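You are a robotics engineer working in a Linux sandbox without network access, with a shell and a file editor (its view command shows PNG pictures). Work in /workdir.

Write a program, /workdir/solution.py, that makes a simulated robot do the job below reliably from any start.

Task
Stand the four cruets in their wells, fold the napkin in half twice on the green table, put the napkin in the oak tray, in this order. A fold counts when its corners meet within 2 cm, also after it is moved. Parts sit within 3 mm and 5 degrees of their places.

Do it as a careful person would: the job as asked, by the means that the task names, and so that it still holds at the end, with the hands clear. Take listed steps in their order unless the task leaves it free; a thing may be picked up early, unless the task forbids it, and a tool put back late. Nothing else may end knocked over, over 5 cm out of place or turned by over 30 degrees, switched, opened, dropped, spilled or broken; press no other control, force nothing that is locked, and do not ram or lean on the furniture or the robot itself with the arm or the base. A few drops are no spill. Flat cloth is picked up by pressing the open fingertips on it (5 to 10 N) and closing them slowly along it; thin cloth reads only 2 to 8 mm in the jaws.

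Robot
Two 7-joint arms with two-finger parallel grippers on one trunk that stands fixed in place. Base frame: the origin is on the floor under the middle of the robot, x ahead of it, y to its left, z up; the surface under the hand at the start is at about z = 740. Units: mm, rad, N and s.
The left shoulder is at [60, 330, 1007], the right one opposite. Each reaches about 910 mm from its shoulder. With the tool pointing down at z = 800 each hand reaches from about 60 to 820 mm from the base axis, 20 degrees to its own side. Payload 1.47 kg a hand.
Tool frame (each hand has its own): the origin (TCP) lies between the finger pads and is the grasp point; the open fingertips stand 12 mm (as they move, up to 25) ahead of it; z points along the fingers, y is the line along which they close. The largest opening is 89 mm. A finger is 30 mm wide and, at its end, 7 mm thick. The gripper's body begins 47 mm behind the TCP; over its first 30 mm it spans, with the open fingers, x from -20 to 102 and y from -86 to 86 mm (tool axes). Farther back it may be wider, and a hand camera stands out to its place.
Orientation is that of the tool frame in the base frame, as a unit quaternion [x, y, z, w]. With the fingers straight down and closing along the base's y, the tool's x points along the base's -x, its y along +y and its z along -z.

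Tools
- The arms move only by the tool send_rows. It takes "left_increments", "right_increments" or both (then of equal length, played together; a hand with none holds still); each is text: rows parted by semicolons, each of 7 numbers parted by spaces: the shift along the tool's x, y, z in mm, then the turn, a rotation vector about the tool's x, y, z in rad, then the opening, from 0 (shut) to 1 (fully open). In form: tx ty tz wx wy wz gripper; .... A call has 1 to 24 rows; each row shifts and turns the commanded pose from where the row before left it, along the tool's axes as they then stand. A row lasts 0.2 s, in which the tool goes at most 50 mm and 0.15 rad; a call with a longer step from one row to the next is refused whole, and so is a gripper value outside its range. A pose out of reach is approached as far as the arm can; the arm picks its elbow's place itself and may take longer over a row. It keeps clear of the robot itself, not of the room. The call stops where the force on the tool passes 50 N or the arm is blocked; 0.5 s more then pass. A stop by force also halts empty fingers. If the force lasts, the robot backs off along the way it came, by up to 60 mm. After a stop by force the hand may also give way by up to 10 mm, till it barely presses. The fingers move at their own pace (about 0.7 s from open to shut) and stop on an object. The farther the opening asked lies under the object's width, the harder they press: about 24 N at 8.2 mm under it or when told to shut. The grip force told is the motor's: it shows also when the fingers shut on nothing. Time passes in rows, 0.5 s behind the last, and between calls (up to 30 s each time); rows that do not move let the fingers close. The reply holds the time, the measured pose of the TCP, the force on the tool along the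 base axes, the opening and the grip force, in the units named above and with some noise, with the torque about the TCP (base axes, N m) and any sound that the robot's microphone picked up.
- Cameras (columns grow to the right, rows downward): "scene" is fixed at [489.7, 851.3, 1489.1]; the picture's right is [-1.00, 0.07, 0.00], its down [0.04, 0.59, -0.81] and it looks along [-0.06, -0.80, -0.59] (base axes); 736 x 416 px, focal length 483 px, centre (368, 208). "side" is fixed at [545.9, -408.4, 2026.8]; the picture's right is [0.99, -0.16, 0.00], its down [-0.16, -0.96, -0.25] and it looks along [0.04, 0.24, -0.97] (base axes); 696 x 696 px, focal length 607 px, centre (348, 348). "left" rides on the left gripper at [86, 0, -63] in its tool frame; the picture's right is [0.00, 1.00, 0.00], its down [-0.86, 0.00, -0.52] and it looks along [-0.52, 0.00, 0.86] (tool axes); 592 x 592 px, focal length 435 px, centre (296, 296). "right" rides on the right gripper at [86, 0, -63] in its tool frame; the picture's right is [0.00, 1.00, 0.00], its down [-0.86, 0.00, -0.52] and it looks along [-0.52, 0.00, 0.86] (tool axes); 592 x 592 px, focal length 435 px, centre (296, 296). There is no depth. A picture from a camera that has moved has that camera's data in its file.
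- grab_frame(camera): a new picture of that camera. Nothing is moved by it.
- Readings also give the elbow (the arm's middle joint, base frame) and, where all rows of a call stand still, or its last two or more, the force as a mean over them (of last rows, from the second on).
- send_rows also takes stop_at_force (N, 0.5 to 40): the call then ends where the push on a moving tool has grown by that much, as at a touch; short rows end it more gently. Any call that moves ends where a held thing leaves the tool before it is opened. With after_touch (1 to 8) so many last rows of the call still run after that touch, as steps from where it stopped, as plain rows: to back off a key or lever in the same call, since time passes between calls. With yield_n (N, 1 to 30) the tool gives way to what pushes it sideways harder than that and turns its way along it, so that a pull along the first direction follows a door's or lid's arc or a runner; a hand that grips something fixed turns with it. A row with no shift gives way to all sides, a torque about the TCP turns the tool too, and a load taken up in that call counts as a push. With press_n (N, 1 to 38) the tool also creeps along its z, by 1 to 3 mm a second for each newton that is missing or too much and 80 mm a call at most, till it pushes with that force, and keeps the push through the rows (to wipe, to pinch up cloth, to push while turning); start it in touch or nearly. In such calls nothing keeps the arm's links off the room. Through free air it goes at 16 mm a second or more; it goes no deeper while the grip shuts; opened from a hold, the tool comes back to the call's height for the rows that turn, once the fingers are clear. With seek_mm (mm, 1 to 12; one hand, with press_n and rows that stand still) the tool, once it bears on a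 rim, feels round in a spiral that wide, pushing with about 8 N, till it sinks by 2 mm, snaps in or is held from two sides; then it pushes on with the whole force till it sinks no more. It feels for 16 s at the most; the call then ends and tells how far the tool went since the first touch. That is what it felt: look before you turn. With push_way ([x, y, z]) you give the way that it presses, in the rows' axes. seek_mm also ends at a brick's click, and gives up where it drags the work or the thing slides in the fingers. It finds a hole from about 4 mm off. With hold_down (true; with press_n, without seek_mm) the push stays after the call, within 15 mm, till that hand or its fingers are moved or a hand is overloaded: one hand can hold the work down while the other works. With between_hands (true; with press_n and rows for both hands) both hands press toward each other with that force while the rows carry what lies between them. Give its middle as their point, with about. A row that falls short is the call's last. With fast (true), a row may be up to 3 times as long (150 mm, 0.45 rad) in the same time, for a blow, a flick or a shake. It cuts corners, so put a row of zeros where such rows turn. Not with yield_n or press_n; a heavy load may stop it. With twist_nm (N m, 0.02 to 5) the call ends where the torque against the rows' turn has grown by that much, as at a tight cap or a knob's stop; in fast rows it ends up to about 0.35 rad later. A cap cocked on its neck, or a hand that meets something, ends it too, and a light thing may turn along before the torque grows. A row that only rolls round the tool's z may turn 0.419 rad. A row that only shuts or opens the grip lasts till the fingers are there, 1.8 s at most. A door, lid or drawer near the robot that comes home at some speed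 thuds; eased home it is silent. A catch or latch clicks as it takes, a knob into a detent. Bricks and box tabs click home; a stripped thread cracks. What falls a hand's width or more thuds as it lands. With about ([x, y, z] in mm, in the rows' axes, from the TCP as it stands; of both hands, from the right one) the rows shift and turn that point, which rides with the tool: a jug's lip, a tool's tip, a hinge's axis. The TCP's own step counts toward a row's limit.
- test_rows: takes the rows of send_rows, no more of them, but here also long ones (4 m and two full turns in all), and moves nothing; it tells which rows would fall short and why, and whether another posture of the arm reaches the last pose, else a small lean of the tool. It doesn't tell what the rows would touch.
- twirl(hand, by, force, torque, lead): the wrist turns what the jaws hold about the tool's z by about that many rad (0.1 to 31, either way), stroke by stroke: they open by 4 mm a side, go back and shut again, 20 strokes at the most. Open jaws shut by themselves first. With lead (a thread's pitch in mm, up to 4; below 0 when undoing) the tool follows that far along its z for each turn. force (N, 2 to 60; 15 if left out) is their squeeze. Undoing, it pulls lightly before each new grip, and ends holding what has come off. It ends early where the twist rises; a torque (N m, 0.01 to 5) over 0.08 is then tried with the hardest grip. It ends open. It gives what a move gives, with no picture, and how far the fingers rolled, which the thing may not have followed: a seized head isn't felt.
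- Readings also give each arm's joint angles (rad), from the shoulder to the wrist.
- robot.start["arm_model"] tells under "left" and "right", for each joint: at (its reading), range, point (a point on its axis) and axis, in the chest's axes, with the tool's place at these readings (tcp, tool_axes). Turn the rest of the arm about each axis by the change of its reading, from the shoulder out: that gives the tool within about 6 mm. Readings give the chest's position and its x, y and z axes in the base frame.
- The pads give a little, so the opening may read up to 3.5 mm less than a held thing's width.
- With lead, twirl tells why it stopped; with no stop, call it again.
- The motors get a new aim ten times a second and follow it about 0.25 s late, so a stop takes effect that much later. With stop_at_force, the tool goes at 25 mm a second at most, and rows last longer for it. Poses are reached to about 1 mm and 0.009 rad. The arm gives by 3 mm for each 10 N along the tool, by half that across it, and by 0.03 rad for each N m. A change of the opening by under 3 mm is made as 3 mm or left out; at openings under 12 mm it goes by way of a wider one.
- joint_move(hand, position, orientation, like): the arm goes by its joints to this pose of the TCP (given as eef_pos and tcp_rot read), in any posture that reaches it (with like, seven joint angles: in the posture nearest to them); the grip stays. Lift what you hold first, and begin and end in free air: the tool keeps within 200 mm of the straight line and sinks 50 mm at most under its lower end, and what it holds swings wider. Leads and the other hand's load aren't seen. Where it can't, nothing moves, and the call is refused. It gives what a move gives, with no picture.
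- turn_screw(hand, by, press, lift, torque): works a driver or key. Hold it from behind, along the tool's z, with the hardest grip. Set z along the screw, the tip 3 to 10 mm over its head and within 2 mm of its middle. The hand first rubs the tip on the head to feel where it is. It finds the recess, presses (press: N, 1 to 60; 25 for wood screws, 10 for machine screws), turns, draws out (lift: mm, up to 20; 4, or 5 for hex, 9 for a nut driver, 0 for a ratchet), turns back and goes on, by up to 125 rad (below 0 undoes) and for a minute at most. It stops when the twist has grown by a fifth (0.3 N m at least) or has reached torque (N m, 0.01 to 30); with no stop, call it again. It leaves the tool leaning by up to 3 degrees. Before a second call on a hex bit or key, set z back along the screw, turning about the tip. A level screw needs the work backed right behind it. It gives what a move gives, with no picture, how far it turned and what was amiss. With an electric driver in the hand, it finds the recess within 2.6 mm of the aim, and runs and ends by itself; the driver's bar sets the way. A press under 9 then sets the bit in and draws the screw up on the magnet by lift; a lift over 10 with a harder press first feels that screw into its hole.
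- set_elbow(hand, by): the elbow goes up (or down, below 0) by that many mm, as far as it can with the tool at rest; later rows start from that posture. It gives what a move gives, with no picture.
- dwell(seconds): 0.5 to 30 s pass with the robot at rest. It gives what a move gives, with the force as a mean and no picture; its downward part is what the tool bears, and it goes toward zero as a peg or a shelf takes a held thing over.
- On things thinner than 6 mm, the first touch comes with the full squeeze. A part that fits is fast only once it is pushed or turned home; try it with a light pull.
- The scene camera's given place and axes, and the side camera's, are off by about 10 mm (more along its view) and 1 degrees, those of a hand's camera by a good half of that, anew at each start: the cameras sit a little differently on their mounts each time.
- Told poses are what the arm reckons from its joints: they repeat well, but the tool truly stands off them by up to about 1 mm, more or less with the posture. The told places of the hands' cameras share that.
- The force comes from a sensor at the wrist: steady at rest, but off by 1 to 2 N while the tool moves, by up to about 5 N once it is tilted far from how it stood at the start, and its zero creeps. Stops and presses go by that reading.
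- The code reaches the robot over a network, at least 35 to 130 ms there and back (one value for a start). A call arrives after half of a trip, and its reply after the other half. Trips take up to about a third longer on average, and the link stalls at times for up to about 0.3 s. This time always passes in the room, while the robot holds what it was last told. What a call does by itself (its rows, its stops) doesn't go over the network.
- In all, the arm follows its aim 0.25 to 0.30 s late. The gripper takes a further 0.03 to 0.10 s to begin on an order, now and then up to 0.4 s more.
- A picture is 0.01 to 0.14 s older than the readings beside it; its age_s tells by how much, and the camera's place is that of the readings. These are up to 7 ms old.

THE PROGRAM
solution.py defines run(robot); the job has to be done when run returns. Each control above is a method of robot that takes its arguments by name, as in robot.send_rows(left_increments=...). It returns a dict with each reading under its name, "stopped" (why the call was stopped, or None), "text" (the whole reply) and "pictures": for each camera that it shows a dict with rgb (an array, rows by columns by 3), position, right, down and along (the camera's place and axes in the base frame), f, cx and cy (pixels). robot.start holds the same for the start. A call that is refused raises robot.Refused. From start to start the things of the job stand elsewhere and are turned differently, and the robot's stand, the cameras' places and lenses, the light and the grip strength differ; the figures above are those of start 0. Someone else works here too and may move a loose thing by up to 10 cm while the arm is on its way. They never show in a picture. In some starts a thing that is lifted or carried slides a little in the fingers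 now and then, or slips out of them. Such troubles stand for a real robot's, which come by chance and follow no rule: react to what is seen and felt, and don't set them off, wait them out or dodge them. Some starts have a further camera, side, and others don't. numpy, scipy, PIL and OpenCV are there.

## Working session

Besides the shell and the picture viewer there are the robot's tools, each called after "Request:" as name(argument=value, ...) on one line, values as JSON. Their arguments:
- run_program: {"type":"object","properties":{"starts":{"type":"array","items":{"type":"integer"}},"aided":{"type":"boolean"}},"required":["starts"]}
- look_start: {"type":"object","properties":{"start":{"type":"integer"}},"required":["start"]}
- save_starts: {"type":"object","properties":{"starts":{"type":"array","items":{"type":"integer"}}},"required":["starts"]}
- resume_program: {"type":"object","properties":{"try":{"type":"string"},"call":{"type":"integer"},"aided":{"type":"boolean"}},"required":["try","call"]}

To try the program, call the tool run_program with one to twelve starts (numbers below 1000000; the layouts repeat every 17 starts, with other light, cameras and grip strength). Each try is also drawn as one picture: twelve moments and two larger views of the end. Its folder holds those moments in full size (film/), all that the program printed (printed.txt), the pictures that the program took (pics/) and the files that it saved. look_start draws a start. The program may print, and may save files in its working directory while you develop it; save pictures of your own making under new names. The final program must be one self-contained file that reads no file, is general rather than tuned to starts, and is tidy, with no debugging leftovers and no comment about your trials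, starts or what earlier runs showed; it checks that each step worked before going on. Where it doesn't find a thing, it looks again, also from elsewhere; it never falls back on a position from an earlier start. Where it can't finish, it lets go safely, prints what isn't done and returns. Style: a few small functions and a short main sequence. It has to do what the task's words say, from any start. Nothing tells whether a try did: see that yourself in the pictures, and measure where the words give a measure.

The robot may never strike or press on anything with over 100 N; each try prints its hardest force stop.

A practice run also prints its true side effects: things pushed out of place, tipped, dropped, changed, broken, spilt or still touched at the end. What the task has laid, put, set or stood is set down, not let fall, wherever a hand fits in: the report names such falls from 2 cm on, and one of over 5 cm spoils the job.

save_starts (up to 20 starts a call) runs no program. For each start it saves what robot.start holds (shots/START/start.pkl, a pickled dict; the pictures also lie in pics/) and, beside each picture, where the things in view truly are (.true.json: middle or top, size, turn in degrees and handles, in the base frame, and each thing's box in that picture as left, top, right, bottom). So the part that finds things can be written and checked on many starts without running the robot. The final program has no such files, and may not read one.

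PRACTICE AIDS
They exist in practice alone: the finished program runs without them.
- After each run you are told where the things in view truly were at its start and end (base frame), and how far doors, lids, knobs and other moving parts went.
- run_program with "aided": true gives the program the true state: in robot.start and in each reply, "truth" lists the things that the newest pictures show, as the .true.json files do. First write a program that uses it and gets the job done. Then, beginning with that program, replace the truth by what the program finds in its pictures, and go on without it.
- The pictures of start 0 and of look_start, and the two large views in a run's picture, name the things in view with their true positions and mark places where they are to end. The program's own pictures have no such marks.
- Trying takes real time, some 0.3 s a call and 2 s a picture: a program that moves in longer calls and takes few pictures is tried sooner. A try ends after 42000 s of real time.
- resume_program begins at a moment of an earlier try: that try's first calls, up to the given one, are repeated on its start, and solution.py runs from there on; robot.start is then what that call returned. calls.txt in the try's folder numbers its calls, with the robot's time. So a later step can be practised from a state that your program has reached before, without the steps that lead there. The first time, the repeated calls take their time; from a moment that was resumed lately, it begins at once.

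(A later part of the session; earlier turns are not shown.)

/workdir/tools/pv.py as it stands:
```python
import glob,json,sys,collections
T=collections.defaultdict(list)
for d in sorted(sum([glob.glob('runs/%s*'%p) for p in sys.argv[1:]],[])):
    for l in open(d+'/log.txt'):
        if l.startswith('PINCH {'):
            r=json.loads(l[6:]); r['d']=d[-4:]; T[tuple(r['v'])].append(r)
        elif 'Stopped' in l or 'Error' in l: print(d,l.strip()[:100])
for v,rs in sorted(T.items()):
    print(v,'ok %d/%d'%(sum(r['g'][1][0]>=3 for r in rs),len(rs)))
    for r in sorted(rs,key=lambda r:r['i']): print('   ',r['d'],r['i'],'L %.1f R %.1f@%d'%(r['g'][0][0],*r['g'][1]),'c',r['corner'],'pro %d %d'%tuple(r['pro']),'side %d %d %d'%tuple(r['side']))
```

Request:
run_program(starts=[3516,3518,3521,3523,3527,3540,3525,3528,3530,3533,3535,3538], aided=true)

```text
start 3516: the program ran to its end; ended at 340 s after 192 calls; force stops 0; side effects: none; picture: runs/062_start3516/film.png
truly, at the start (base frame, mm): salt shaker middle [550.0, 281.0, 771.0], turned -129.0 degrees; pepper shaker middle [653.0, 342.0, 773.0], turned 91.0 degrees; vinegar cruet middle [408.0, 330.0, 785.0], turned 124.0 degrees; oil cruet middle [737.0, 279.0, 785.0], turned -90.0 degrees; napkin middle [521.0, 6.0, 741.0], its own corners [[701.0, -150.0, 741.0], [675.0, 186.0, 741.0], [341.0, 160.0, 741.0], [363.0, -170.0, 741.0]], 100% lying open; green table top [695.0, -33.0, 740.0], turned 90.0 degrees; oak tray top [474.0, -330.0, 748.0], turned 90.0 degrees; oak tray middle [510.0, -330.0, 752.0], turned -90.0 degrees
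truly, at the end (base frame, mm): salt shaker middle [550.0, 281.0, 771.0], turned -129.0 degrees; pepper shaker middle [653.0, 342.0, 773.0], turned 91.0 degrees; vinegar cruet middle [408.0, 330.0, 785.0], turned 124.0 degrees; oil cruet middle [737.0, 279.0, 785.0], turned -90.0 degrees; napkin middle [506.0, 12.0, 743.0], its own corners [[408.0, -134.0, 741.0], [448.0, 172.0, 741.0], [446.0, 175.0, 742.0], [404.0, -123.0, 742.0]], 47% lying open; green table top [695.0, -33.0, 740.0], turned 90.0 degrees; oak tray top [474.0, -330.0, 748.0], turned 90.0 degrees; oak tray middle [510.0, -330.0, 752.0], turned -90.0 degrees

start 3518: the program ran to its end; ended at 374 s after 208 calls; force stops 0; side effects: none; picture: runs/062_start3518/film.png
truly, at the start (base frame, mm): salt shaker middle [389.0, 217.0, 771.0], turned 177.0 degrees; pepper shaker middle [458.0, 300.0, 773.0], turned -67.0 degrees; vinegar cruet middle [601.0, 383.0, 785.0], turned -100.0 degrees; oil cruet middle [683.0, 265.0, 785.0], turned 56.0 degrees; napkin middle [578.0, 68.0, 742.0], its own corners [[768.0, -73.0, 741.0], [723.0, 249.0, 741.0], [390.0, 204.0, 740.0], [432.0, -116.0, 741.0]], 98% lying open; green table top [745.0, -33.0, 740.0], turned 90.0 degrees; oak tray top [524.0, -330.0, 748.0], turned 90.0 degrees; oak tray middle [560.0, -330.0, 752.0], turned -90.0 degrees
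truly, at the end (base frame, mm): salt shaker middle [389.0, 217.0, 771.0], turned 177.0 degrees; pepper shaker middle [458.0, 300.0, 773.0], turned -67.0 degrees; vinegar cruet middle [601.0, 383.0, 785.0], turned -100.0 degrees; oil cruet middle [683.0, 265.0, 785.0], turned 56.0 degrees; napkin middle [515.0, 12.0, 743.0], its own corners [[414.0, -123.0, 741.0], [458.0, 171.0, 741.0], [447.0, 158.0, 741.0], [416.0, -124.0, 741.0]], 46% lying open; green table top [745.0, -33.0, 740.0], turned 90.0 degrees; oak tray top [524.0, -330.0, 748.0], turned 90.0 degrees; oak tray middle [560.0, -330.0, 752.0], turned -90.0 degrees

start 3521: the program ran to its end; ended at 361 s after 193 calls; force stops 0; side effects: none; picture: runs/062_start3521/film.png
truly, at the start (base frame, mm): salt shaker middle [296.0, 328.0, 771.0], turned -48.0 degrees; pepper shaker middle [296.0, 390.0, 773.0], turned -177.0 degrees; vinegar cruet middle [480.0, 376.0, 785.0], turned 64.0 degrees; oil cruet middle [706.0, 302.0, 785.0], turned 84.0 degrees; napkin middle [445.0, 82.0, 741.0], its own corners [[636.0, -60.0, 741.0], [586.0, 273.0, 741.0], [254.0, 222.0, 741.0], [300.0, -105.0, 741.0]], 100% lying open; green table top [595.0, 17.0, 740.0], turned 90.0 degrees; oak tray top [374.0, -280.0, 748.0], turned 90.0 degrees; oak tray middle [410.0, -280.0, 752.0], turned -90.0 degrees
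truly, at the end (base frame, mm): salt shaker middle [296.0, 328.0, 771.0], turned -48.0 degrees; pepper shaker middle [296.0, 390.0, 773.0], turned -177.0 degrees; vinegar cruet middle [480.0, 376.0, 785.0], turned 64.0 degrees; oil cruet middle [706.0, 302.0, 785.0], turned 84.0 degrees; napkin middle [501.0, 44.0, 743.0], its own corners [[400.0, -97.0, 741.0], [447.0, 205.0, 741.0], [445.0, 206.0, 742.0], [398.0, -81.0, 742.0]], 46% lying open; green table top [595.0, 17.0, 740.0], turned 90.0 degrees; oak tray top [374.0, -280.0, 748.0], turned 90.0 degrees; oak tray middle [410.0, -280.0, 752.0], turned -90.0 degrees; tray leaflet middle [816.0, -183.0, 873.0], turned -99.0 degrees

start 3523: the program ran to its end; ended at 332 s after 189 calls; force stops 0; side effects: none; picture: runs/062_start3523/film.png
truly, at the start (base frame, mm): salt shaker middle [575.0, 254.0, 771.0], turned 114.0 degrees; pepper shaker middle [456.0, 369.0, 773.0], turned 58.0 degrees; vinegar cruet middle [427.0, 229.0, 785.0], turned -125.0 degrees; oil cruet middle [605.0, 356.0, 785.0], turned -62.0 degrees; napkin middle [563.0, 6.0, 741.0], its own corners [[766.0, -120.0, 741.0], [689.0, 205.0, 741.0], [362.0, 130.0, 741.0], [435.0, -193.0, 741.0]], 100% lying open; green table top [745.0, -33.0, 740.0], turned 90.0 degrees; oak tray top [524.0, -330.0, 748.0], turned 90.0 degrees; oak tray middle [560.0, -330.0, 752.0], turned -90.0 degrees
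truly, at the end (base frame, mm): salt shaker middle [575.0, 254.0, 771.0], turned 114.0 degrees; pepper shaker middle [456.0, 369.0, 773.0], turned 58.0 degrees; vinegar cruet middle [427.0, 229.0, 785.0], turned -125.0 degrees; oil cruet middle [605.0, 356.0, 785.0], turned -62.0 degrees; napkin middle [520.0, 9.0, 743.0], its own corners [[426.0, -134.0, 741.0], [450.0, 159.0, 741.0], [448.0, 161.0, 742.0], [424.0, -125.0, 742.0]], 46% lying open; green table top [745.0, -33.0, 740.0], turned 90.0 degrees; oak tray top [524.0, -330.0, 748.0], turned 90.0 degrees; oak tray middle [560.0, -330.0, 752.0], turned -90.0 degrees

start 3527: the program ran to its end; ended at 368 s after 197 calls; force stops 0; side effects: none; picture: runs/062_start3527/film.png
truly, at the start (base frame, mm): salt shaker middle [315.0, 330.0, 771.0], turned -113.0 degrees; pepper shaker middle [484.0, 406.0, 773.0], turned 5.0 degrees; vinegar cruet middle [437.0, 273.0, 785.0], turned 61.0 degrees; oil cruet middle [549.0, 380.0, 785.0], turned -164.0 degrees; napkin middle [428.0, 4.0, 741.0], its own corners [[613.0, -146.0, 741.0], [577.0, 188.0, 741.0], [243.0, 152.0, 741.0], [275.0, -177.0, 741.0]], 100% lying open; green table top [595.0, -33.0, 740.0], turned 90.0 degrees; oak tray middle [410.0, -330.0, 752.0], turned -90.0 degrees; tray leaflet middle [802.0, -276.0, 873.0], turned -79.0 degrees
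truly, at the end (base frame, mm): salt shaker middle [315.0, 330.0, 771.0], turned -113.0 degrees; pepper shaker middle [484.0, 406.0, 773.0], turned 5.0 degrees; vinegar cruet middle [437.0, 273.0, 785.0], turned 61.0 degrees; oil cruet middle [549.0, 380.0, 785.0], turned -164.0 degrees; napkin middle [503.0, 3.0, 743.0], its own corners [[405.0, -139.0, 741.0], [445.0, 163.0, 741.0], [441.0, 161.0, 741.0], [406.0, -137.0, 742.0]], 46% lying open; green table top [595.0, -33.0, 740.0], turned 90.0 degrees; oak tray top [374.0, -330.0, 748.0], turned 90.0 degrees; oak tray middle [410.0, -330.0, 752.0], turned -90.0 degrees

start 3540: the program ran to its end; ended at 370 s after 203 calls; force stops 0; side effects: none; picture: runs/062_start3540/film.png
truly, at the start (base frame, mm): salt shaker middle [575.0, 254.0, 771.0], turned 114.0 degrees; pepper shaker middle [456.0, 369.0, 773.0], turned 58.0 degrees; vinegar cruet middle [427.0, 229.0, 785.0], turned -125.0 degrees; oil cruet middle [605.0, 356.0, 785.0], turned -62.0 degrees; napkin middle [563.0, 6.0, 741.0], its own corners [[766.0, -120.0, 741.0], [689.0, 205.0, 741.0], [362.0, 130.0, 741.0], [435.0, -193.0, 741.0]], 100% lying open; green table top [745.0, -33.0, 740.0], turned 90.0 degrees; oak tray top [524.0, -330.0, 748.0], turned 90.0 degrees; oak tray middle [560.0, -330.0, 752.0], turned -90.0 degrees
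truly, at the end (base frame, mm): salt shaker middle [575.0, 254.0, 771.0], turned 114.0 degrees; pepper shaker middle [456.0, 369.0, 773.0], turned 58.0 degrees; vinegar cruet middle [427.0, 229.0, 785.0], turned -125.0 degrees; oil cruet middle [605.0, 356.0, 785.0], turned -62.0 degrees; napkin middle [517.0, 10.0, 743.0], its own corners [[416.0, -121.0, 741.0], [476.0, 180.0, 741.0], [443.0, 151.0, 741.0], [413.0, -121.0, 742.0]], 47% lying open; green table top [745.0, -33.0, 740.0], turned 90.0 degrees; oak tray top [524.0, -330.0, 748.0], turned 90.0 degrees; oak tray middle [560.0, -330.0, 752.0], turned -90.0 degrees

start 3525: the program ran to its end; ended at 335 s after 191 calls; force stops 0; side effects: none; picture: runs/062_start3525/film.png
truly, at the start (base frame, mm): salt shaker middle [663.0, 227.0, 771.0], turned 57.0 degrees; pepper shaker middle [487.0, 255.0, 773.0], turned 172.0 degrees; vinegar cruet middle [361.0, 366.0, 785.0], turned -7.0 degrees; oil cruet middle [251.0, 401.0, 785.0], turned -129.0 degrees; napkin middle [408.0, 55.0, 741.0], its own corners [[592.0, -96.0, 741.0], [558.0, 238.0, 741.0], [224.0, 204.0, 741.0], [254.0, -125.0, 741.0]], 100% lying open; green table top [595.0, -33.0, 740.0], turned 90.0 degrees; oak tray top [374.0, -330.0, 748.0], turned 90.0 degrees; oak tray middle [410.0, -330.0, 752.0], turned -90.0 degrees; tray leaflet middle [780.0, -297.0, 873.0], turned -95.0 degrees
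truly, at the end (base frame, mm): salt shaker middle [663.0, 227.0, 771.0], turned 57.0 degrees; pepper shaker middle [487.0, 255.0, 773.0], turned 172.0 degrees; vinegar cruet middle [361.0, 366.0, 785.0], turned -7.0 degrees; oil cruet middle [251.0, 401.0, 785.0], turned -129.0 degrees; napkin middle [501.0, 8.0, 743.0], its own corners [[424.0, -136.0, 741.0], [419.0, 161.0, 741.0], [395.0, 124.0, 741.0], [424.0, -135.0, 742.0]], 45% lying open; green table top [595.0, -33.0, 740.0], turned 90.0 degrees; oak tray top [374.0, -330.0, 748.0], turned 90.0 degrees; oak tray middle [410.0, -330.0, 752.0], turned -90.0 degrees

start 3528: the program ran to its end; ended at 340 s after 190 calls; force stops 0; side effects: none; picture: runs/062_start3528/film.png
truly, at the start (base frame, mm): salt shaker middle [593.0, 268.0, 771.0], turned 111.0 degrees; pepper shaker middle [343.0, 316.0, 773.0], turned -168.0 degrees; vinegar cruet middle [490.0, 387.0, 785.0], turned 0.0 degrees; oil cruet middle [766.0, 340.0, 785.0], turned -51.0 degrees; napkin middle [447.0, 63.0, 741.0], its own corners [[642.0, -75.0, 741.0], [583.0, 256.0, 741.0], [254.0, 198.0, 741.0], [307.0, -129.0, 741.0]], 100% lying open; green table top [645.0, -33.0, 740.0], turned 90.0 degrees; oak tray top [424.0, -330.0, 748.0], turned 90.0 degrees; oak tray middle [460.0, -330.0, 752.0], turned -90.0 degrees
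truly, at the end (base frame, mm): salt shaker middle [593.0, 268.0, 771.0], turned 111.0 degrees; pepper shaker middle [343.0, 316.0, 773.0], turned -168.0 degrees; vinegar cruet middle [490.0, 387.0, 785.0], turned 0.0 degrees; oil cruet middle [766.0, 340.0, 785.0], turned -51.0 degrees; napkin middle [495.0, 7.0, 744.0], its own corners [[388.0, -122.0, 741.0], [445.0, 170.0, 741.0], [427.0, 153.0, 741.0], [389.0, -120.0, 742.0]], 46% lying open; green table top [645.0, -33.0, 740.0], turned 90.0 degrees; oak tray top [424.0, -330.0, 748.0], turned 90.0 degrees; oak tray middle [460.0, -330.0, 752.0], turned -90.0 degrees

start 3530: the program ran to its end; ended at 330 s after 177 calls; force stops 0; side effects: none; picture: runs/062_start3530/film.png
truly, at the start (base frame, mm): salt shaker middle [424.0, 228.0, 771.0], turned 151.0 degrees; pepper shaker middle [724.0, 218.0, 773.0], turned 13.0 degrees; vinegar cruet middle [520.0, 232.0, 785.0], turned 95.0 degrees; oil cruet middle [713.0, 292.0, 785.0], turned -131.0 degrees; napkin middle [518.0, 11.0, 741.0], its own corners [[707.0, -134.0, 741.0], [661.0, 200.0, 741.0], [329.0, 154.0, 741.0], [371.0, -174.0, 741.0]], 100% lying open; green table top [695.0, -33.0, 740.0], turned 90.0 degrees; oak tray top [474.0, -330.0, 748.0], turned 90.0 degrees; oak tray middle [510.0, -330.0, 752.0], turned -90.0 degrees
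truly, at the end (base frame, mm): salt shaker middle [424.0, 228.0, 771.0], turned 151.0 degrees; pepper shaker middle [724.0, 218.0, 773.0], turned 13.0 degrees; vinegar cruet middle [520.0, 232.0, 785.0], turned 95.0 degrees; oil cruet middle [713.0, 292.0, 785.0], turned -131.0 degrees; napkin middle [498.0, 22.0, 743.0], its own corners [[407.0, -108.0, 741.0], [430.0, 163.0, 741.0], [414.0, 144.0, 741.0], [408.0, -107.0, 742.0]], 42% lying open; green table top [695.0, -33.0, 740.0], turned 90.0 degrees; oak tray top [474.0, -330.0, 748.0], turned 90.0 degrees; oak tray middle [510.0, -330.0, 752.0], turned -90.0 degrees

start 3533: the program ran to its end; ended at 422 s after 216 calls; force stops 0; side effects: none; picture: runs/062_start3533/film.png
truly, at the start (base frame, mm): salt shaker middle [550.0, 281.0, 771.0], turned -129.0 degrees; pepper shaker middle [653.0, 342.0, 773.0], turned 91.0 degrees; vinegar cruet middle [408.0, 330.0, 785.0], turned 124.0 degrees; oil cruet middle [737.0, 279.0, 785.0], turned -90.0 degrees; napkin middle [521.0, 6.0, 741.0], its own corners [[701.0, -150.0, 741.0], [675.0, 186.0, 741.0], [341.0, 160.0, 741.0], [363.0, -170.0, 741.0]], 100% lying open; green table top [695.0, -33.0, 740.0], turned 90.0 degrees; oak tray top [474.0, -330.0, 748.0], turned 90.0 degrees; oak tray middle [510.0, -330.0, 752.0], turned -90.0 degrees; tray leaflet middle [841.0, -302.0, 873.0], turned -93.0 degrees
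truly, at the end (base frame, mm): salt shaker middle [550.0, 281.0, 771.0], turned -129.0 degrees; pepper shaker middle [653.0, 342.0, 773.0], turned 91.0 degrees; vinegar cruet middle [408.0, 330.0, 785.0], turned 124.0 degrees; oil cruet middle [737.0, 279.0, 785.0], turned -90.0 degrees; napkin middle [495.0, 6.0, 743.0], its own corners [[398.0, -131.0, 741.0], [434.0, 166.0, 741.0], [421.0, 150.0, 741.0], [399.0, -131.0, 742.0]], 45% lying open; green table top [695.0, -33.0, 740.0], turned 90.0 degrees; oak tray top [474.0, -330.0, 748.0], turned 90.0 degrees; oak tray middle [510.0, -330.0, 752.0], turned -90.0 degrees

start 3535: the program ran to its end; ended at 381 s after 205 calls; force stops 0; side effects: none; picture: runs/062_start3535/film.png
truly, at the start (base frame, mm): salt shaker middle [389.0, 217.0, 771.0], turned 177.0 degrees; pepper shaker middle [458.0, 300.0, 773.0], turned -67.0 degrees; vinegar cruet middle [601.0, 382.0, 785.0], turned -100.0 degrees; oil cruet middle [683.0, 264.0, 785.0], turned 56.0 degrees; napkin middle [578.0, 68.0, 742.0], its own corners [[768.0, -73.0, 741.0], [723.0, 249.0, 741.0], [390.0, 204.0, 740.0], [432.0, -116.0, 741.0]], 98% lying open; green table top [745.0, -33.0, 740.0], turned 90.0 degrees; oak tray top [524.0, -330.0, 748.0], turned 90.0 degrees; oak tray middle [560.0, -330.0, 752.0], turned -90.0 degrees
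truly, at the end (base frame, mm): salt shaker middle [389.0, 217.0, 771.0], turned 177.0 degrees; pepper shaker middle [458.0, 300.0, 773.0], turned -67.0 degrees; vinegar cruet middle [601.0, 382.0, 785.0], turned -100.0 degrees; oil cruet middle [683.0, 265.0, 785.0], turned 56.0 degrees; napkin middle [516.0, 18.0, 743.0], its own corners [[413.0, -115.0, 741.0], [466.0, 176.0, 741.0], [442.0, 162.0, 741.0], [414.0, -117.0, 741.0]], 46% lying open; green table top [745.0, -33.0, 740.0], turned 90.0 degrees; oak tray top [524.0, -330.0, 748.0], turned 90.0 degrees; oak tray middle [560.0, -330.0, 752.0], turned -90.0 degrees

start 3538: the program ran to its end; ended at 361 s after 204 calls; force stops 0; side effects: none; picture: runs/062_start3538/film.png
truly, at the start (base frame, mm): salt shaker middle [296.0, 328.0, 771.0], turned -48.0 degrees; pepper shaker middle [296.0, 390.0, 773.0], turned -177.0 degrees; vinegar cruet middle [480.0, 376.0, 785.0], turned 64.0 degrees; oil cruet middle [706.0, 302.0, 785.0], turned 84.0 degrees; napkin middle [445.0, 82.0, 741.0], its own corners [[636.0, -60.0, 741.0], [586.0, 273.0, 741.0], [254.0, 222.0, 741.0], [300.0, -105.0, 741.0]], 100% lying open; green table top [595.0, 17.0, 740.0], turned 90.0 degrees; oak tray top [374.0, -280.0, 748.0], turned 90.0 degrees; oak tray middle [410.0, -280.0, 752.0], turned -90.0 degrees
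truly, at the end (base frame, mm): salt shaker middle [296.0, 328.0, 771.0], turned -48.0 degrees; pepper shaker middle [296.0, 390.0, 773.0], turned -177.0 degrees; vinegar cruet middle [480.0, 376.0, 785.0], turned 64.0 degrees; oil cruet middle [706.0, 302.0, 785.0], turned 84.0 degrees; napkin middle [504.0, 58.0, 744.0], its own corners [[389.0, -63.0, 741.0], [474.0, 220.0, 741.0], [442.0, 211.0, 741.0], [391.0, -68.0, 741.0]], 46% lying open; green table top [595.0, 17.0, 740.0], turned 90.0 degrees; oak tray top [374.0, -280.0, 748.0], turned 90.0 degrees; oak tray middle [410.0, -280.0, 752.0], turned -90.0 degrees; tray leaflet middle [816.0, -183.0, 873.0], turned -99.0 degrees
```

```bash
cd /workdir; python3 tools/pv.py 062
```

```text
(23, 0, 16, 48, 6) ok 5/12
    3523 0 L 2.7 R 1.9@22 c 9.8 pro -2 -2 side 4 2 1
    3528 0 L 2.7 R 3.1@26 c 9.5 pro -2 -2 side 2 1 -1
    3538 0 L 2.4 R 2.0@25 c 10.4 pro -1 -2 side 3 2 -1
    3521 1 L 2.8 R 2.8@21 c 11.8 pro -1 0 side 5 5 -1
    3525 1 L 2.9 R 2.9@18 c 11.2 pro -1 0 side 0 -1 -5
    3535 1 L 2.4 R 1.9@28 c 8.8 pro -10 0 side 2 12 5
    3518 2 L 3.2 R 3.6@21 c 9.7 pro -7 0 side 2 7 0
    3533 2 L 2.6 R 4.0@17 c 11.1 pro -8 0 side 2 7 -1
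    3540 2 L 2.9 R 1.9@21 c 7.0 pro -11 -2 side 4 8 2
    3516 3 L 3.0 R 1.9@19 c 8.8 pro 1 -8 side 7 0 -1
    3527 3 L 2.9 R 4.3@21 c 11.2 pro -3 0 side 4 4 -1
    3530 3 L 0.0 R 6.4@16 c 3.8 pro -17 1 side 24 33 24
(23, 14, 8, 48, 6) ok 8/12
    3521 0 L 3.2 R 3.9@21 c 9.8 pro -2 -2 side 2 1 -1
    3525 0 L 2.9 R 3.9@28 c 9.2 pro -2 -2 side 2 2 0
    3535 0 L 2.7 R 3.2@28 c 10.8 pro -4 -1 side 1 6 1
    3518 1 L 3.2 R 3.2@22 c 13.5 pro -4 -1 side 5 7 3
    3533 1 L 2.6 R 2.6@28 c 12.5 pro -1 -1 side 6 6 2
    3540 1 L 2.9 R 1.9@20 c 10.9 pro -2 0 side 5 4 2
    3516 2 L 3.0 R 4.1@21 c 14.2 pro -1 0 side -3 -5 -7
    3527 2 L 2.9 R 4.0@21 c 13.5 pro -1 0 side 3 2 0
    3530 2 L 2.8 R 3.6@21 c 9.8 pro -9 0 side 3 9 3
    3523 3 L 2.7 R 1.9@17 c 10.8 pro -2 -1 side 5 2 1
    3528 3 L 2.7 R 3.1@23 c 11.1 pro -4 1 side 3 5 1
    3538 3 L 2.9 R 2.9@28 c 4.7 pro -25 3 side 2 6 1
(23, 14, 16, 48, 6) ok 6/12
    3516 0 L 3.3 R 4.4@21 c 12.3 pro -2 -2 side 3 3 -2
    3527 0 L 3.2 R 3.6@20 c 13.6 pro -1 -1 side 3 2 -3
    3530 0 L 2.8 R 3.6@28 c 10.1 pro -1 -1 side 2 2 -3
    3523 1 L 2.7 R 1.9@20 c 13.7 pro -4 0 side 9 7 3
    3528 1 L 2.7 R 2.7@20 c 13.3 pro -2 -1 side 4 3 -2
    3538 1 L 2.9 R 2.0@25 c 11.9 pro -4 -1 side 9 9 4
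    3521 2 L 2.8 R 3.9@21 c 16.5 pro -2 0 side 0 -1 -7
    3525 2 L 2.9 R 2.3@23 c 14.8 pro -2 -1 side 6 4 1
    3535 2 L 2.7 R 1.9@28 c 12.6 pro -5 1 side -1 5 -3
    3518 3 L 3.2 R 3.6@22 c 16.6 pro -6 0 side 5 10 3
    3533 3 L 2.6 R 3.6@28 c 12.8 pro -3 0 side 5 6 1
    3540 3 L 3.2 R 1.9@17 c 6.4 pro -12 0 side -2 4 -4
(31, 14, 16, 48, 6) ok 6/12
    3518 0 L 2.9 R 2.1@21 c 21.2 pro -4 -1 side 2 6 0
    3533 0 L 2.6 R 4.0@28 c 21.2 pro -2 -2 side 5 4 -2
    3540 0 L 2.9 R 2.9@21 c 17.8 pro -3 -2 side 5 3 1
    3516 1 L 3.0 R 3.0@21 c 22.9 pro -2 0 side 6 6 2
    3527 1 L 2.9 R 4.3@21 c 23.2 pro -1 0 side -1 -2 -6
    3530 1 L 2.5 R 2.5@28 c 20.6 pro -1 -1 side 5 3 0
    3523 2 L 2.7 R 3.2@22 c 23.7 pro -5 0 side -1 -2 -5
    3528 2 L 2.7 R 2.4@21 c 20.4 pro -6 -1 side -2 -1 -5
    3538 2 L 2.9 R 2.9@28 c 15.3 pro -22 1 side -3 0 -5
    3521 3 L 2.8 R 2.8@14 c 21.4 pro 0 -2 side 5 1 -1
    3525 3 L 2.9 R 3.1@28 c 25.3 pro -24 1 side 1 17 4
    3535 3 L 2.7 R 3.2@20 c 14.0 pro -15 -1 side 7 12 5
```

```bash
cd /workdir && cat > tools/pm.py <<'EOF'
import glob,json,sys
from PIL import Image,ImageOps,ImageDraw
rs=[]
for d in sorted(glob.glob('runs/%s*'%sys.argv[1])):
    for l in open(d+'/log.txt'):
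        if l.startswith('PINCH {'):
            r=json.loads(l[6:]); r['d']=d
            if r['i']<=int(sys.argv[2]): rs.append(r)
rs.sort(key=lambda r:r['g'][1][0])
W=Image.new('RGB',(6*300,((len(rs)+5)//6)*240))
for i,r in enumerate(rs):
    im=Image.open(r['d']+'/pk_a%d_right.png'%r['i']).convert('RGB').rotate(180).crop((216,185,376,313)).resize((300,240),Image.BICUBIC)
    im=ImageOps.autocontrast(im.point(lambda v:int(255*(v/255)**0.55)),preserve_tone=True)
    ImageDraw.Draw(im).text((2,2),'%s %d R%.1f %s side %s'%(r['d'][-4:],r['i'],r['g'][1][0],r['v'][:3],r['side'][:2]),fill='yellow'); W.paste(im,(i%6*300,i//6*240))
W.save('/tmp/m.png')
EOF
python3 tools/pm.py 062 1
```

```text
(no output)
```

View /tmp/m.png

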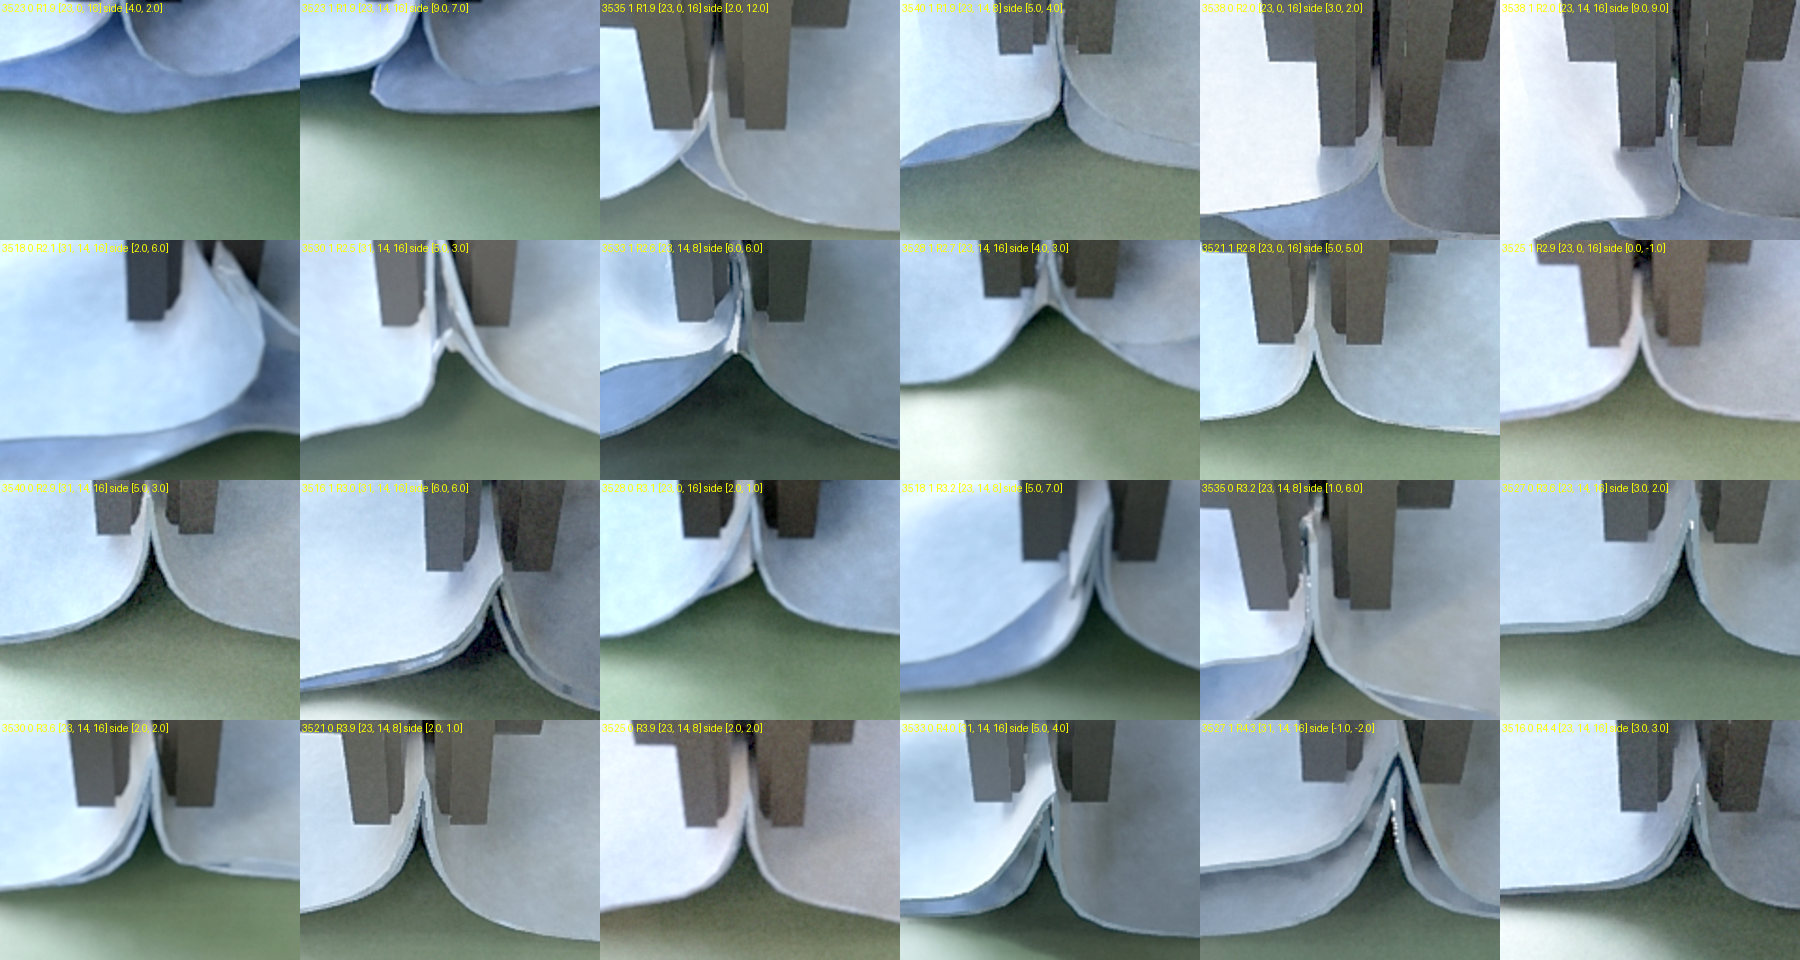

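```bash
cd /workdir && cat src/g_cloth_steps.py
```

```text
# ---------------------------------------------------------------- the napkin

WHOLE, STRIP, PACK = (NAPKIN, NAPKIN), (NAPKIN / 2, NAPKIN), (NAPKIN / 2, NAPKIN / 2)
FOLDING_PLACE = np.array([570.0, 10.0])     # of the first crease: there both hands reach all of the strip


def find_napkin(bot, scene, size):
    """Look at the napkin from the robot's side, until it lies in the middle of the view."""
    guess = on_tray(scene.tray, 20, 360, TABLE) if scene.napkin is None else scene.napkin.mean(axis=0)
    guesses = [guess, guess + [0, 170, 0], guess - [0, 170, 0], guess + [120, 0, 0]]
    for _ in range(6):
        middle = guesses.pop(0)
        view = bot.look_from(RIGHT, at(middle - [130, 0, 0], 1120), 0)
        corners, share = spot_cloth(view, size, TABLE + 2)
        if corners is not None and norm((corners.mean(axis=0) - middle)[:2]) < 50:
            scene.napkin, scene.straight = corners, share
            return
        if corners is not None:
            guesses.insert(0, corners.mean(axis=0))
        if not guesses:
            break
    raise Failed("the napkin is not to be seen")


def squeeze(bot, hands):
    """Fingers that bear on the table may stop short of their full force: let them take hold anew."""
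    for _ in range(4):
        anew = {hand: [(bot.pos(hand), bot.rot(hand), gap) for gap in (bot.gap(hand) + 5, 0, 0)]
                for hand in hands if bot.now[hand + "_grasp_force"] < 15}
        if anew:
            bot.play(anew)


def thickness(bot, hand):
    """Of the cloth between the fingers, as it would read under their full force."""
    return bot.gap(hand) - (28 - bot.now[hand + "_grasp_force"]) / 50


def bear_on(bot, spots, opening, force):
    """Come down until the fingertips press on the cloth, at {hand: (point, rotation, ...)}."""
    for above in (40, 3):
        bot.line({hand: (point - rot.apply([0, 0, tip(opening)]) + UP * above, rot, opening)
                  for hand, (point, rot, *_) in spots.items()}, step=25)
    bot.grip(spots, [opening] * 3, press_n=force)


def pinch(bot, spots, opening, force, rows, least):
    """Press the open fingertips on the cloth and close them along it; tells whether they hold enough of it.

    That is judged after a small lift, since friction on the table can hold the fingers apart.
    spots is {hand: (point, rotation, how far the hand shifts while it closes)}, least is {hand: thickness}."""
    def place(hand, gap):
        point, rot, shift = spots[hand]
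        return point + shift * (1 - gap / opening) - rot.apply([0, 0, tip(gap)])
    bear_on(bot, spots, opening, force)
    bot.play({hand: [(bot.pos(hand) + place(hand, gap) - place(hand, opening) + [0.1 * (-1) ** row, 0, 0],
                      bot.rot(hand), gap) for row, gap in enumerate([*np.linspace(opening, 0, rows + 1)[1:], 0])]
              for hand in spots}, press_n=force)
    squeeze(bot, spots)
    bot.play({hand: [(bot.pos(hand) + UP * 18, bot.rot(hand), 0)] * 5 for hand in spots})
    if all(least[hand] <= thickness(bot, hand) < 9 for hand in spots):
        return True
    release(bot, spots, UP * 40)
    return False


def release(bot, hands, away):
    """Open the fingers, draw them off the cloth and lift them."""
    for _ in range(2):
        if not bot.line({hand: (bot.pos(hand) + UP * 3, None, 24) for hand in hands}):
            break
    bot.line({hand: (bot.pos(hand) + away, None, 24) for hand in hands}, step=30)
    upright = {hand: down(heading_of(bot.rot(hand).apply([-1, 0, 0]))) for hand in hands}
    bot.line({hand: (at(bot.pos(hand), ALOFT), upright[hand], OPEN) for hand in hands})


def lay(bot, ends, rots, heading, lean):
    """Lift the cloth by its middle line so that it hangs doubled, draw it down on the table and let go."""
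    paths = {hand: [] for hand in ends}
    for t in np.linspace(0, 1, 13):
        ahead, height = (np.interp(t, [0, 0.4, 0.92, 1], way) for way in ([-235, -135, -14, 0], [162, 140, 15, 10]))
        trailing = Rot.from_rotvec(unit(heading + 90) * np.radians(lean * max(0, t - 0.3) / 0.7))
        for hand, end in ends.items():
            rot = trailing * rots[hand]
            paths[hand].append((end + unit(heading) * ahead + UP * height - rot.apply([0, 0, 25]), rot, 0))
    bot.line({hand: (bot.pos(hand) + UP * 158, None, None) for hand in ends}, step=30)
    bot.line({hand: (path[0][0] + UP * 14, path[0][1], None) for hand, path in paths.items()}, step=30)
    bot.play(paths)
    release(bot, ends, UP * 60 + unit(heading) * 35)


def is_neat(scene, size):
    """Where the corners do not meet, the outline is crooked or not the size of the folded napkin."""
    sides = excess(scene.napkin, size)
    return scene.straight > 0.75 and abs(sides).max() < 20 and abs(sides.mean(axis=0)).max() < 12


def span(bot, right, left, inside):
    """Bring the hands over the two ends of a line across the napkin; gives their spots on it."""
    spots = {hand: (at(end - unit(heading_of(outward)) * inside, TABLE + 1), down(heading_of(outward)), 0)
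             for hand, end, outward in ((RIGHT, right, right - left), (LEFT, left, left - right))}
    for hand, (point, rot, _) in spots.items():
        bot.swing(hand, at(point, ALOFT), rot)
    return spots


def smooth(bot, scene, size):
    """Bear on both ends of the shorter diagonal and stroke outward, by as much as it is too short."""
    right, left = min(scene.napkin[[0, 2]], scene.napkin[[3, 1]], key=lambda ends: norm(ends[1] - ends[0]))
    stroke = unit(heading_of(left - right)) * np.clip(norm(size) + 4 - norm(left - right), 8, 50) / 2
    bear_on(bot, span(bot, right, left, 55), 24, 5)
    bot.line({hand: (bot.pos(hand) + stroke * SIDE[hand], None, None) for hand in SIDE}, step=3, press_n=5)
    release(bot, SIDE, UP * 40)


def flatten(bot, scene, size):
    """Look at the napkin, and smooth it for as long as ridges make it too short or too narrow."""
    find_napkin(bot, scene, size)
    for _ in range(5):
        if excess(scene.napkin, size).mean(axis=0).min() > (-13 if size == WHOLE else -9):
            return
        if scene.straight < 0.4:
            raise Failed("the napkin is too rumpled to be smoothed")
        smooth(bot, scene, size)
        find_napkin(bot, scene, size)


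def lay_strip(bot, scene):
    """Take the napkin at both ends of its middle line and lay it down as a strip."""
    far_right, far_left, near_left, near_right = scene.napkin
    spots = span(bot, (far_right + near_right) / 2, (far_left + near_left) / 2, 24)
    if not pinch(bot, spots, 46, 6, 10, {LEFT: 1.0, RIGHT: 1.0}):
        return False
    crease = at(np.maximum(FOLDING_PLACE, scene.tray[:2] + [30, 330]), TABLE)
    lay(bot, {hand: crease + [0, 145 * SIDE[hand], 0] for hand in SIDE}, {LEFT: down(90), RIGHT: down(-90)}, 0, 25)
    scene.napkin = np.array([crease - [65, 0, 0]] * 4)
    return True


def fold_once(bot, scene):
    for _ in range(4):
        flatten(bot, scene, WHOLE)
        if lay_strip(bot, scene):
            flatten(bot, scene, STRIP)
            if is_neat(scene, STRIP):
                return
            raise Failed("the corners of the first fold do not meet")
    raise Failed("the fingers get no hold of the napkin")


def lay_pack(bot, scene):
    """Take the strip across its middle and lay it down doubled.

    The fingertips lean and bear with their outer corners, so that they gather the lower layer too."""
    far_right, far_left, near_left, near_right = scene.napkin
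    yaw = heading_of(far_left + near_left - far_right - near_right) - 90
    middle, half = scene.napkin.mean(axis=0), np.mean(lengths(scene.napkin)[1::2]) / 2
    far, near = middle + unit(yaw) * (half - 18) + UP * 1.8, middle - unit(yaw) * (half - 16.5) + UP * 2.5
    spots = {LEFT: (far, down(yaw + 180, 10, yaw + 180), 0), RIGHT: (near, down(yaw, 14, yaw), 0)}
    bot.swing(LEFT, far + [30, 200, 190], down(yaw + 180), -180)
    bot.swing(RIGHT, near + UP * 130, down(yaw), -35)
    bot.go(LEFT, far + UP * 130)
    held = pinch(bot, spots, 48, 16, 6, {LEFT: 2.2, RIGHT: 3.05})
    if held:
        crease = np.array([FOLDING_PLACE[0] - 65, middle[1] - 40, TABLE])
        ends = {hand: crease + [(norm(far - near) / 2 + 1) * SIDE[hand], 0, 0] for hand in SIDE}
        lay(bot, ends, {LEFT: down(180, 10, 180), RIGHT: down(0, 14, 0)}, -90, 15)
        scene.napkin = np.array([crease + [0, 70, 0]] * 4)
    bot.go(LEFT, bot.pos(LEFT) + [0, 350, 30])
    return held


def fold_again(bot, scene):
    for _ in range(6):
        if lay_pack(bot, scene):
            find_napkin(bot, scene, PACK)
            if is_neat(scene, PACK):
                return
            raise Failed("the corners of the second fold do not meet")
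        flatten(bot, scene, STRIP)
    raise Failed("the fingers do not get hold of both layers of the napkin")


def take_pack(bot, scene):
    """The right hand takes the folded napkin by its last crease, and lifts that a little."""
    for _ in range(4):
        far_right, _, _, near_right = scene.napkin
        inward = unit(heading_of(far_right - near_right) + 90)
        point, rot = at((far_right + near_right) / 2 + inward * 5, TABLE + 4), down(heading_of(inward) + 90)
        bot.swing(RIGHT, at(point, ALOFT), rot, 120)
        if pinch(bot, {RIGHT: (point, rot, inward * 25)}, 50, 12, 10, {RIGHT: 2.55}):
            bot.go(RIGHT, at(bot.pos(RIGHT) - inward * 10, TABLE + 50), step=20)
            return
        find_napkin(bot, scene, PACK)
    raise Failed("the fingers get no hold of the folded napkin")


def put_in_tray(bot, scene):
    """Draw the folded napkin over the rim and into the compartment."""
    find_tray(bot, scene)
    take_pack(bot, scene)
    for left, z in ((190, TABLE + 90), (60, TABLE + 90), (-65, TABLE + 50)):
        bot.go(RIGHT, on_tray(scene.tray, COMPARTMENT_AHEAD + 2, left, z), down(scene.tray[2] + 180), step=20)
    onward = unit(scene.tray[2] - 90)
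    bot.go(RIGHT, bot.pos(RIGHT) + onward * 10, None, 30, step=5)
    bot.go(RIGHT, bot.pos(RIGHT) + onward * 15 + UP * 40, step=10)
    bot.go(RIGHT, on_tray(scene.tray, 20, 100, ALOFT), None, OPEN, step=30)
    view = bot.look_from(RIGHT, on_tray(scene.tray, 70, 100, 1080), -90, PARK[RIGHT][2])
    corners, _ = spot_cloth(view, PACK, FLOOR + 4)
    if corners is None or norm(corners.mean(axis=0) - on_tray(scene.tray, COMPARTMENT_AHEAD, 0, FLOOR)) > 35:
        raise Failed("the napkin does not lie in the compartment")


# ---------------------------------------------------------------- the job

STEPS = ((stand_cruets, "stand the cruets in their wells"), (fold_once, "fold the napkin in half"),
         (fold_again, "fold it in half again"), (put_in_tray, "put it in the tray"))


def let_go(bot):
    """Set down what the hands may hold, and lift them clear."""
    for hand in SIDE:
        if bot.asked[hand] == 0 and bot.gap(hand) > 1:
            bot.go(hand, at(bot.pos(hand), TABLE + 35), stop_at_force=5)
        bot.grip([hand], [min(OPEN, bot.gap(hand) + 20)])
        bot.go(hand, at(bot.pos(hand), max(ALOFT, bot.pos(hand)[2])))


def run(robot):
    bot, scene = Bot(robot), Scene()
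    for index, (step, _) in enumerate(STEPS):
        try:
            step(bot, scene)
        except (Failed, robot.Refused) as trouble:
            let_go(bot)
            print(f"Stopped: {trouble}. Not done: {'; '.join(name for _, name in STEPS[index:])}.")
            return
    print("The cruets stand in their wells and the folded napkin lies in the tray.")
```

```bash
cd /workdir && cat dev/e36.py; cat dev/v.py; cat tools/build.sh; cat tools/pv.py
```

```text
from PIL import Image
STARTS=[3516,3518,3521,3523,3527,3540,3525,3528,3530,3533,3535,3538]
def _snap(bot,tag):
    r=bot.robot.grab_frame(camera='right')
    Image.fromarray(np.asarray(r['pictures']['right']['rgb'],np.uint8)).save('pk_%s_right.png'%tag)

def _pinch2(bot,scene,i,inset=16.5,lean=14,F=16,op=48,rows=6,take=False):
    far_right, far_left, near_left, near_right = scene.napkin
    yaw = heading_of(far_left + near_left - far_right - near_right) - 90
    middle, half = scene.napkin.mean(axis=0), np.mean(lengths(scene.napkin)[1::2]) / 2
    far, near = middle + unit(yaw) * (half - 18) + UP * 1.8, middle - unit(yaw) * (half - inset) + UP * max(1,2.5*lean/14)
    spots = {LEFT: (far, down(yaw + 180, 10, yaw + 180), 0), RIGHT: (near, down(yaw, lean, yaw), 0)}
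    c=np.array(K['napkin']['own_corners']); u=unit(yaw); v=unit(yaw+90)
    pro=((c[2]-c[1])@u,(c[3]-c[0])@u); edge=(c[0]+c[1])@u/2
    bot.swing(LEFT, far + [30, 200, 190], down(yaw + 180), -180)
    bot.swing(RIGHT, near + UP * 130, down(yaw), -35)
    bot.go(LEFT, far + UP * 130)
    rec={}
    b0=globals()['bear_on']; r0=globals()['release']
    def bo(b,sp,o,f):
        b0(b,sp,o,f); rec['corner']=(b.pos(RIGHT)+b.rot(RIGHT).apply([15,0,tip(o)]))@u-edge
        rec['side']=[b.pos(RIGHT)@v-(c[0]+c[1])@v/2,b.pos(RIGHT)@v-(c[2]+c[3])@v/2,b.pos(LEFT)@v-c.mean(0)@v]
    def rl(b,h,a):
        rec['g']=[(b.gap(x),round(b.now[x+'_grasp_force'])) for x in SIDE]; _snap(b,'a%d'%i); r0(b,h,a)
    globals()['bear_on']=bo; globals()['release']=rl
    held=pinch(bot, spots, op, F, rows, {LEFT: 2.2, RIGHT: 2.9} if take else {LEFT:99,RIGHT:99})
    globals()['bear_on']=b0; globals()['release']=r0
    if held: rec['g']=[(bot.gap(x),round(bot.now[x+'_grasp_force'])) for x in SIDE]
    print('PINCH',json.dumps(dict(i=i,v=[inset,lean,F,op,rows],pro=np.round(pro).tolist(),corner=round(rec['corner'],1),side=np.round(rec['side']).tolist(),g=rec['g'])))
    if held:
        crease = np.array([FOLDING_PLACE[0] - 65, middle[1] - 40, TABLE])
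        ends = {hand: crease + [(norm(far - near) / 2 + 1) * SIDE[hand], 0, 0] for hand in SIDE}
        lay(bot, ends, {LEFT: down(180, 10, 180), RIGHT: down(0, lean, 0)}, -90, 15)
        scene.napkin = np.array([crease + [0, 70, 0]] * 4)
    bot.go(LEFT, bot.pos(LEFT) + [0, 350, 30])
    return held

def _run(robot):
    k=STARTS.index(startno())
    bot,scene=Bot(robot),Scene(); measure_tray(bot,scene)
    try:
        flatten(bot,scene,WHOLE)
        if not lay_strip(bot,scene): print('V nostrip'); return
        for i in range(4):
            flatten(bot,scene,STRIP)
            _pinch2(bot,scene,i,**VAR[(i+k)%len(VAR)])
    except Failed as e: print('Stopped',e)
VAR=[dict(inset=23),dict(inset=31),dict(inset=23,F=8),dict(inset=23,lean=0)]
#!/bin/bash
cd /workdir; cat src/*.py > solution.py; for f in "$@"; do cat dev/$f.py >> solution.py; done; python3 -m py_compile solution.py && wc -l solution.py
import glob,json,sys,collections
T=collections.defaultdict(list)
for d in sorted(sum([glob.glob('runs/%s*'%p) for p in sys.argv[1:]],[])):
    for l in open(d+'/log.txt'):
        if l.startswith('PINCH {'):
            r=json.loads(l[6:]); r['d']=d[-4:]; T[tuple(r['v'])].append(r)
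        elif 'Stopped' in l or 'Error' in l: print(d,l.strip()[:100])
for v,rs in sorted(T.items()):
    print(v,'ok %d/%d'%(sum(r['g'][1][0]>=3 for r in rs),len(rs)))
    for r in sorted(rs,key=lambda r:r['i']): print('   ',r['d'],r['i'],'L %.1f R %.1f@%d'%(r['g'][0][0],*r['g'][1]),'c',r['corner'],'pro %d %d'%tuple(r['pro']),'side %d %d %d'%tuple(r['side']))
```

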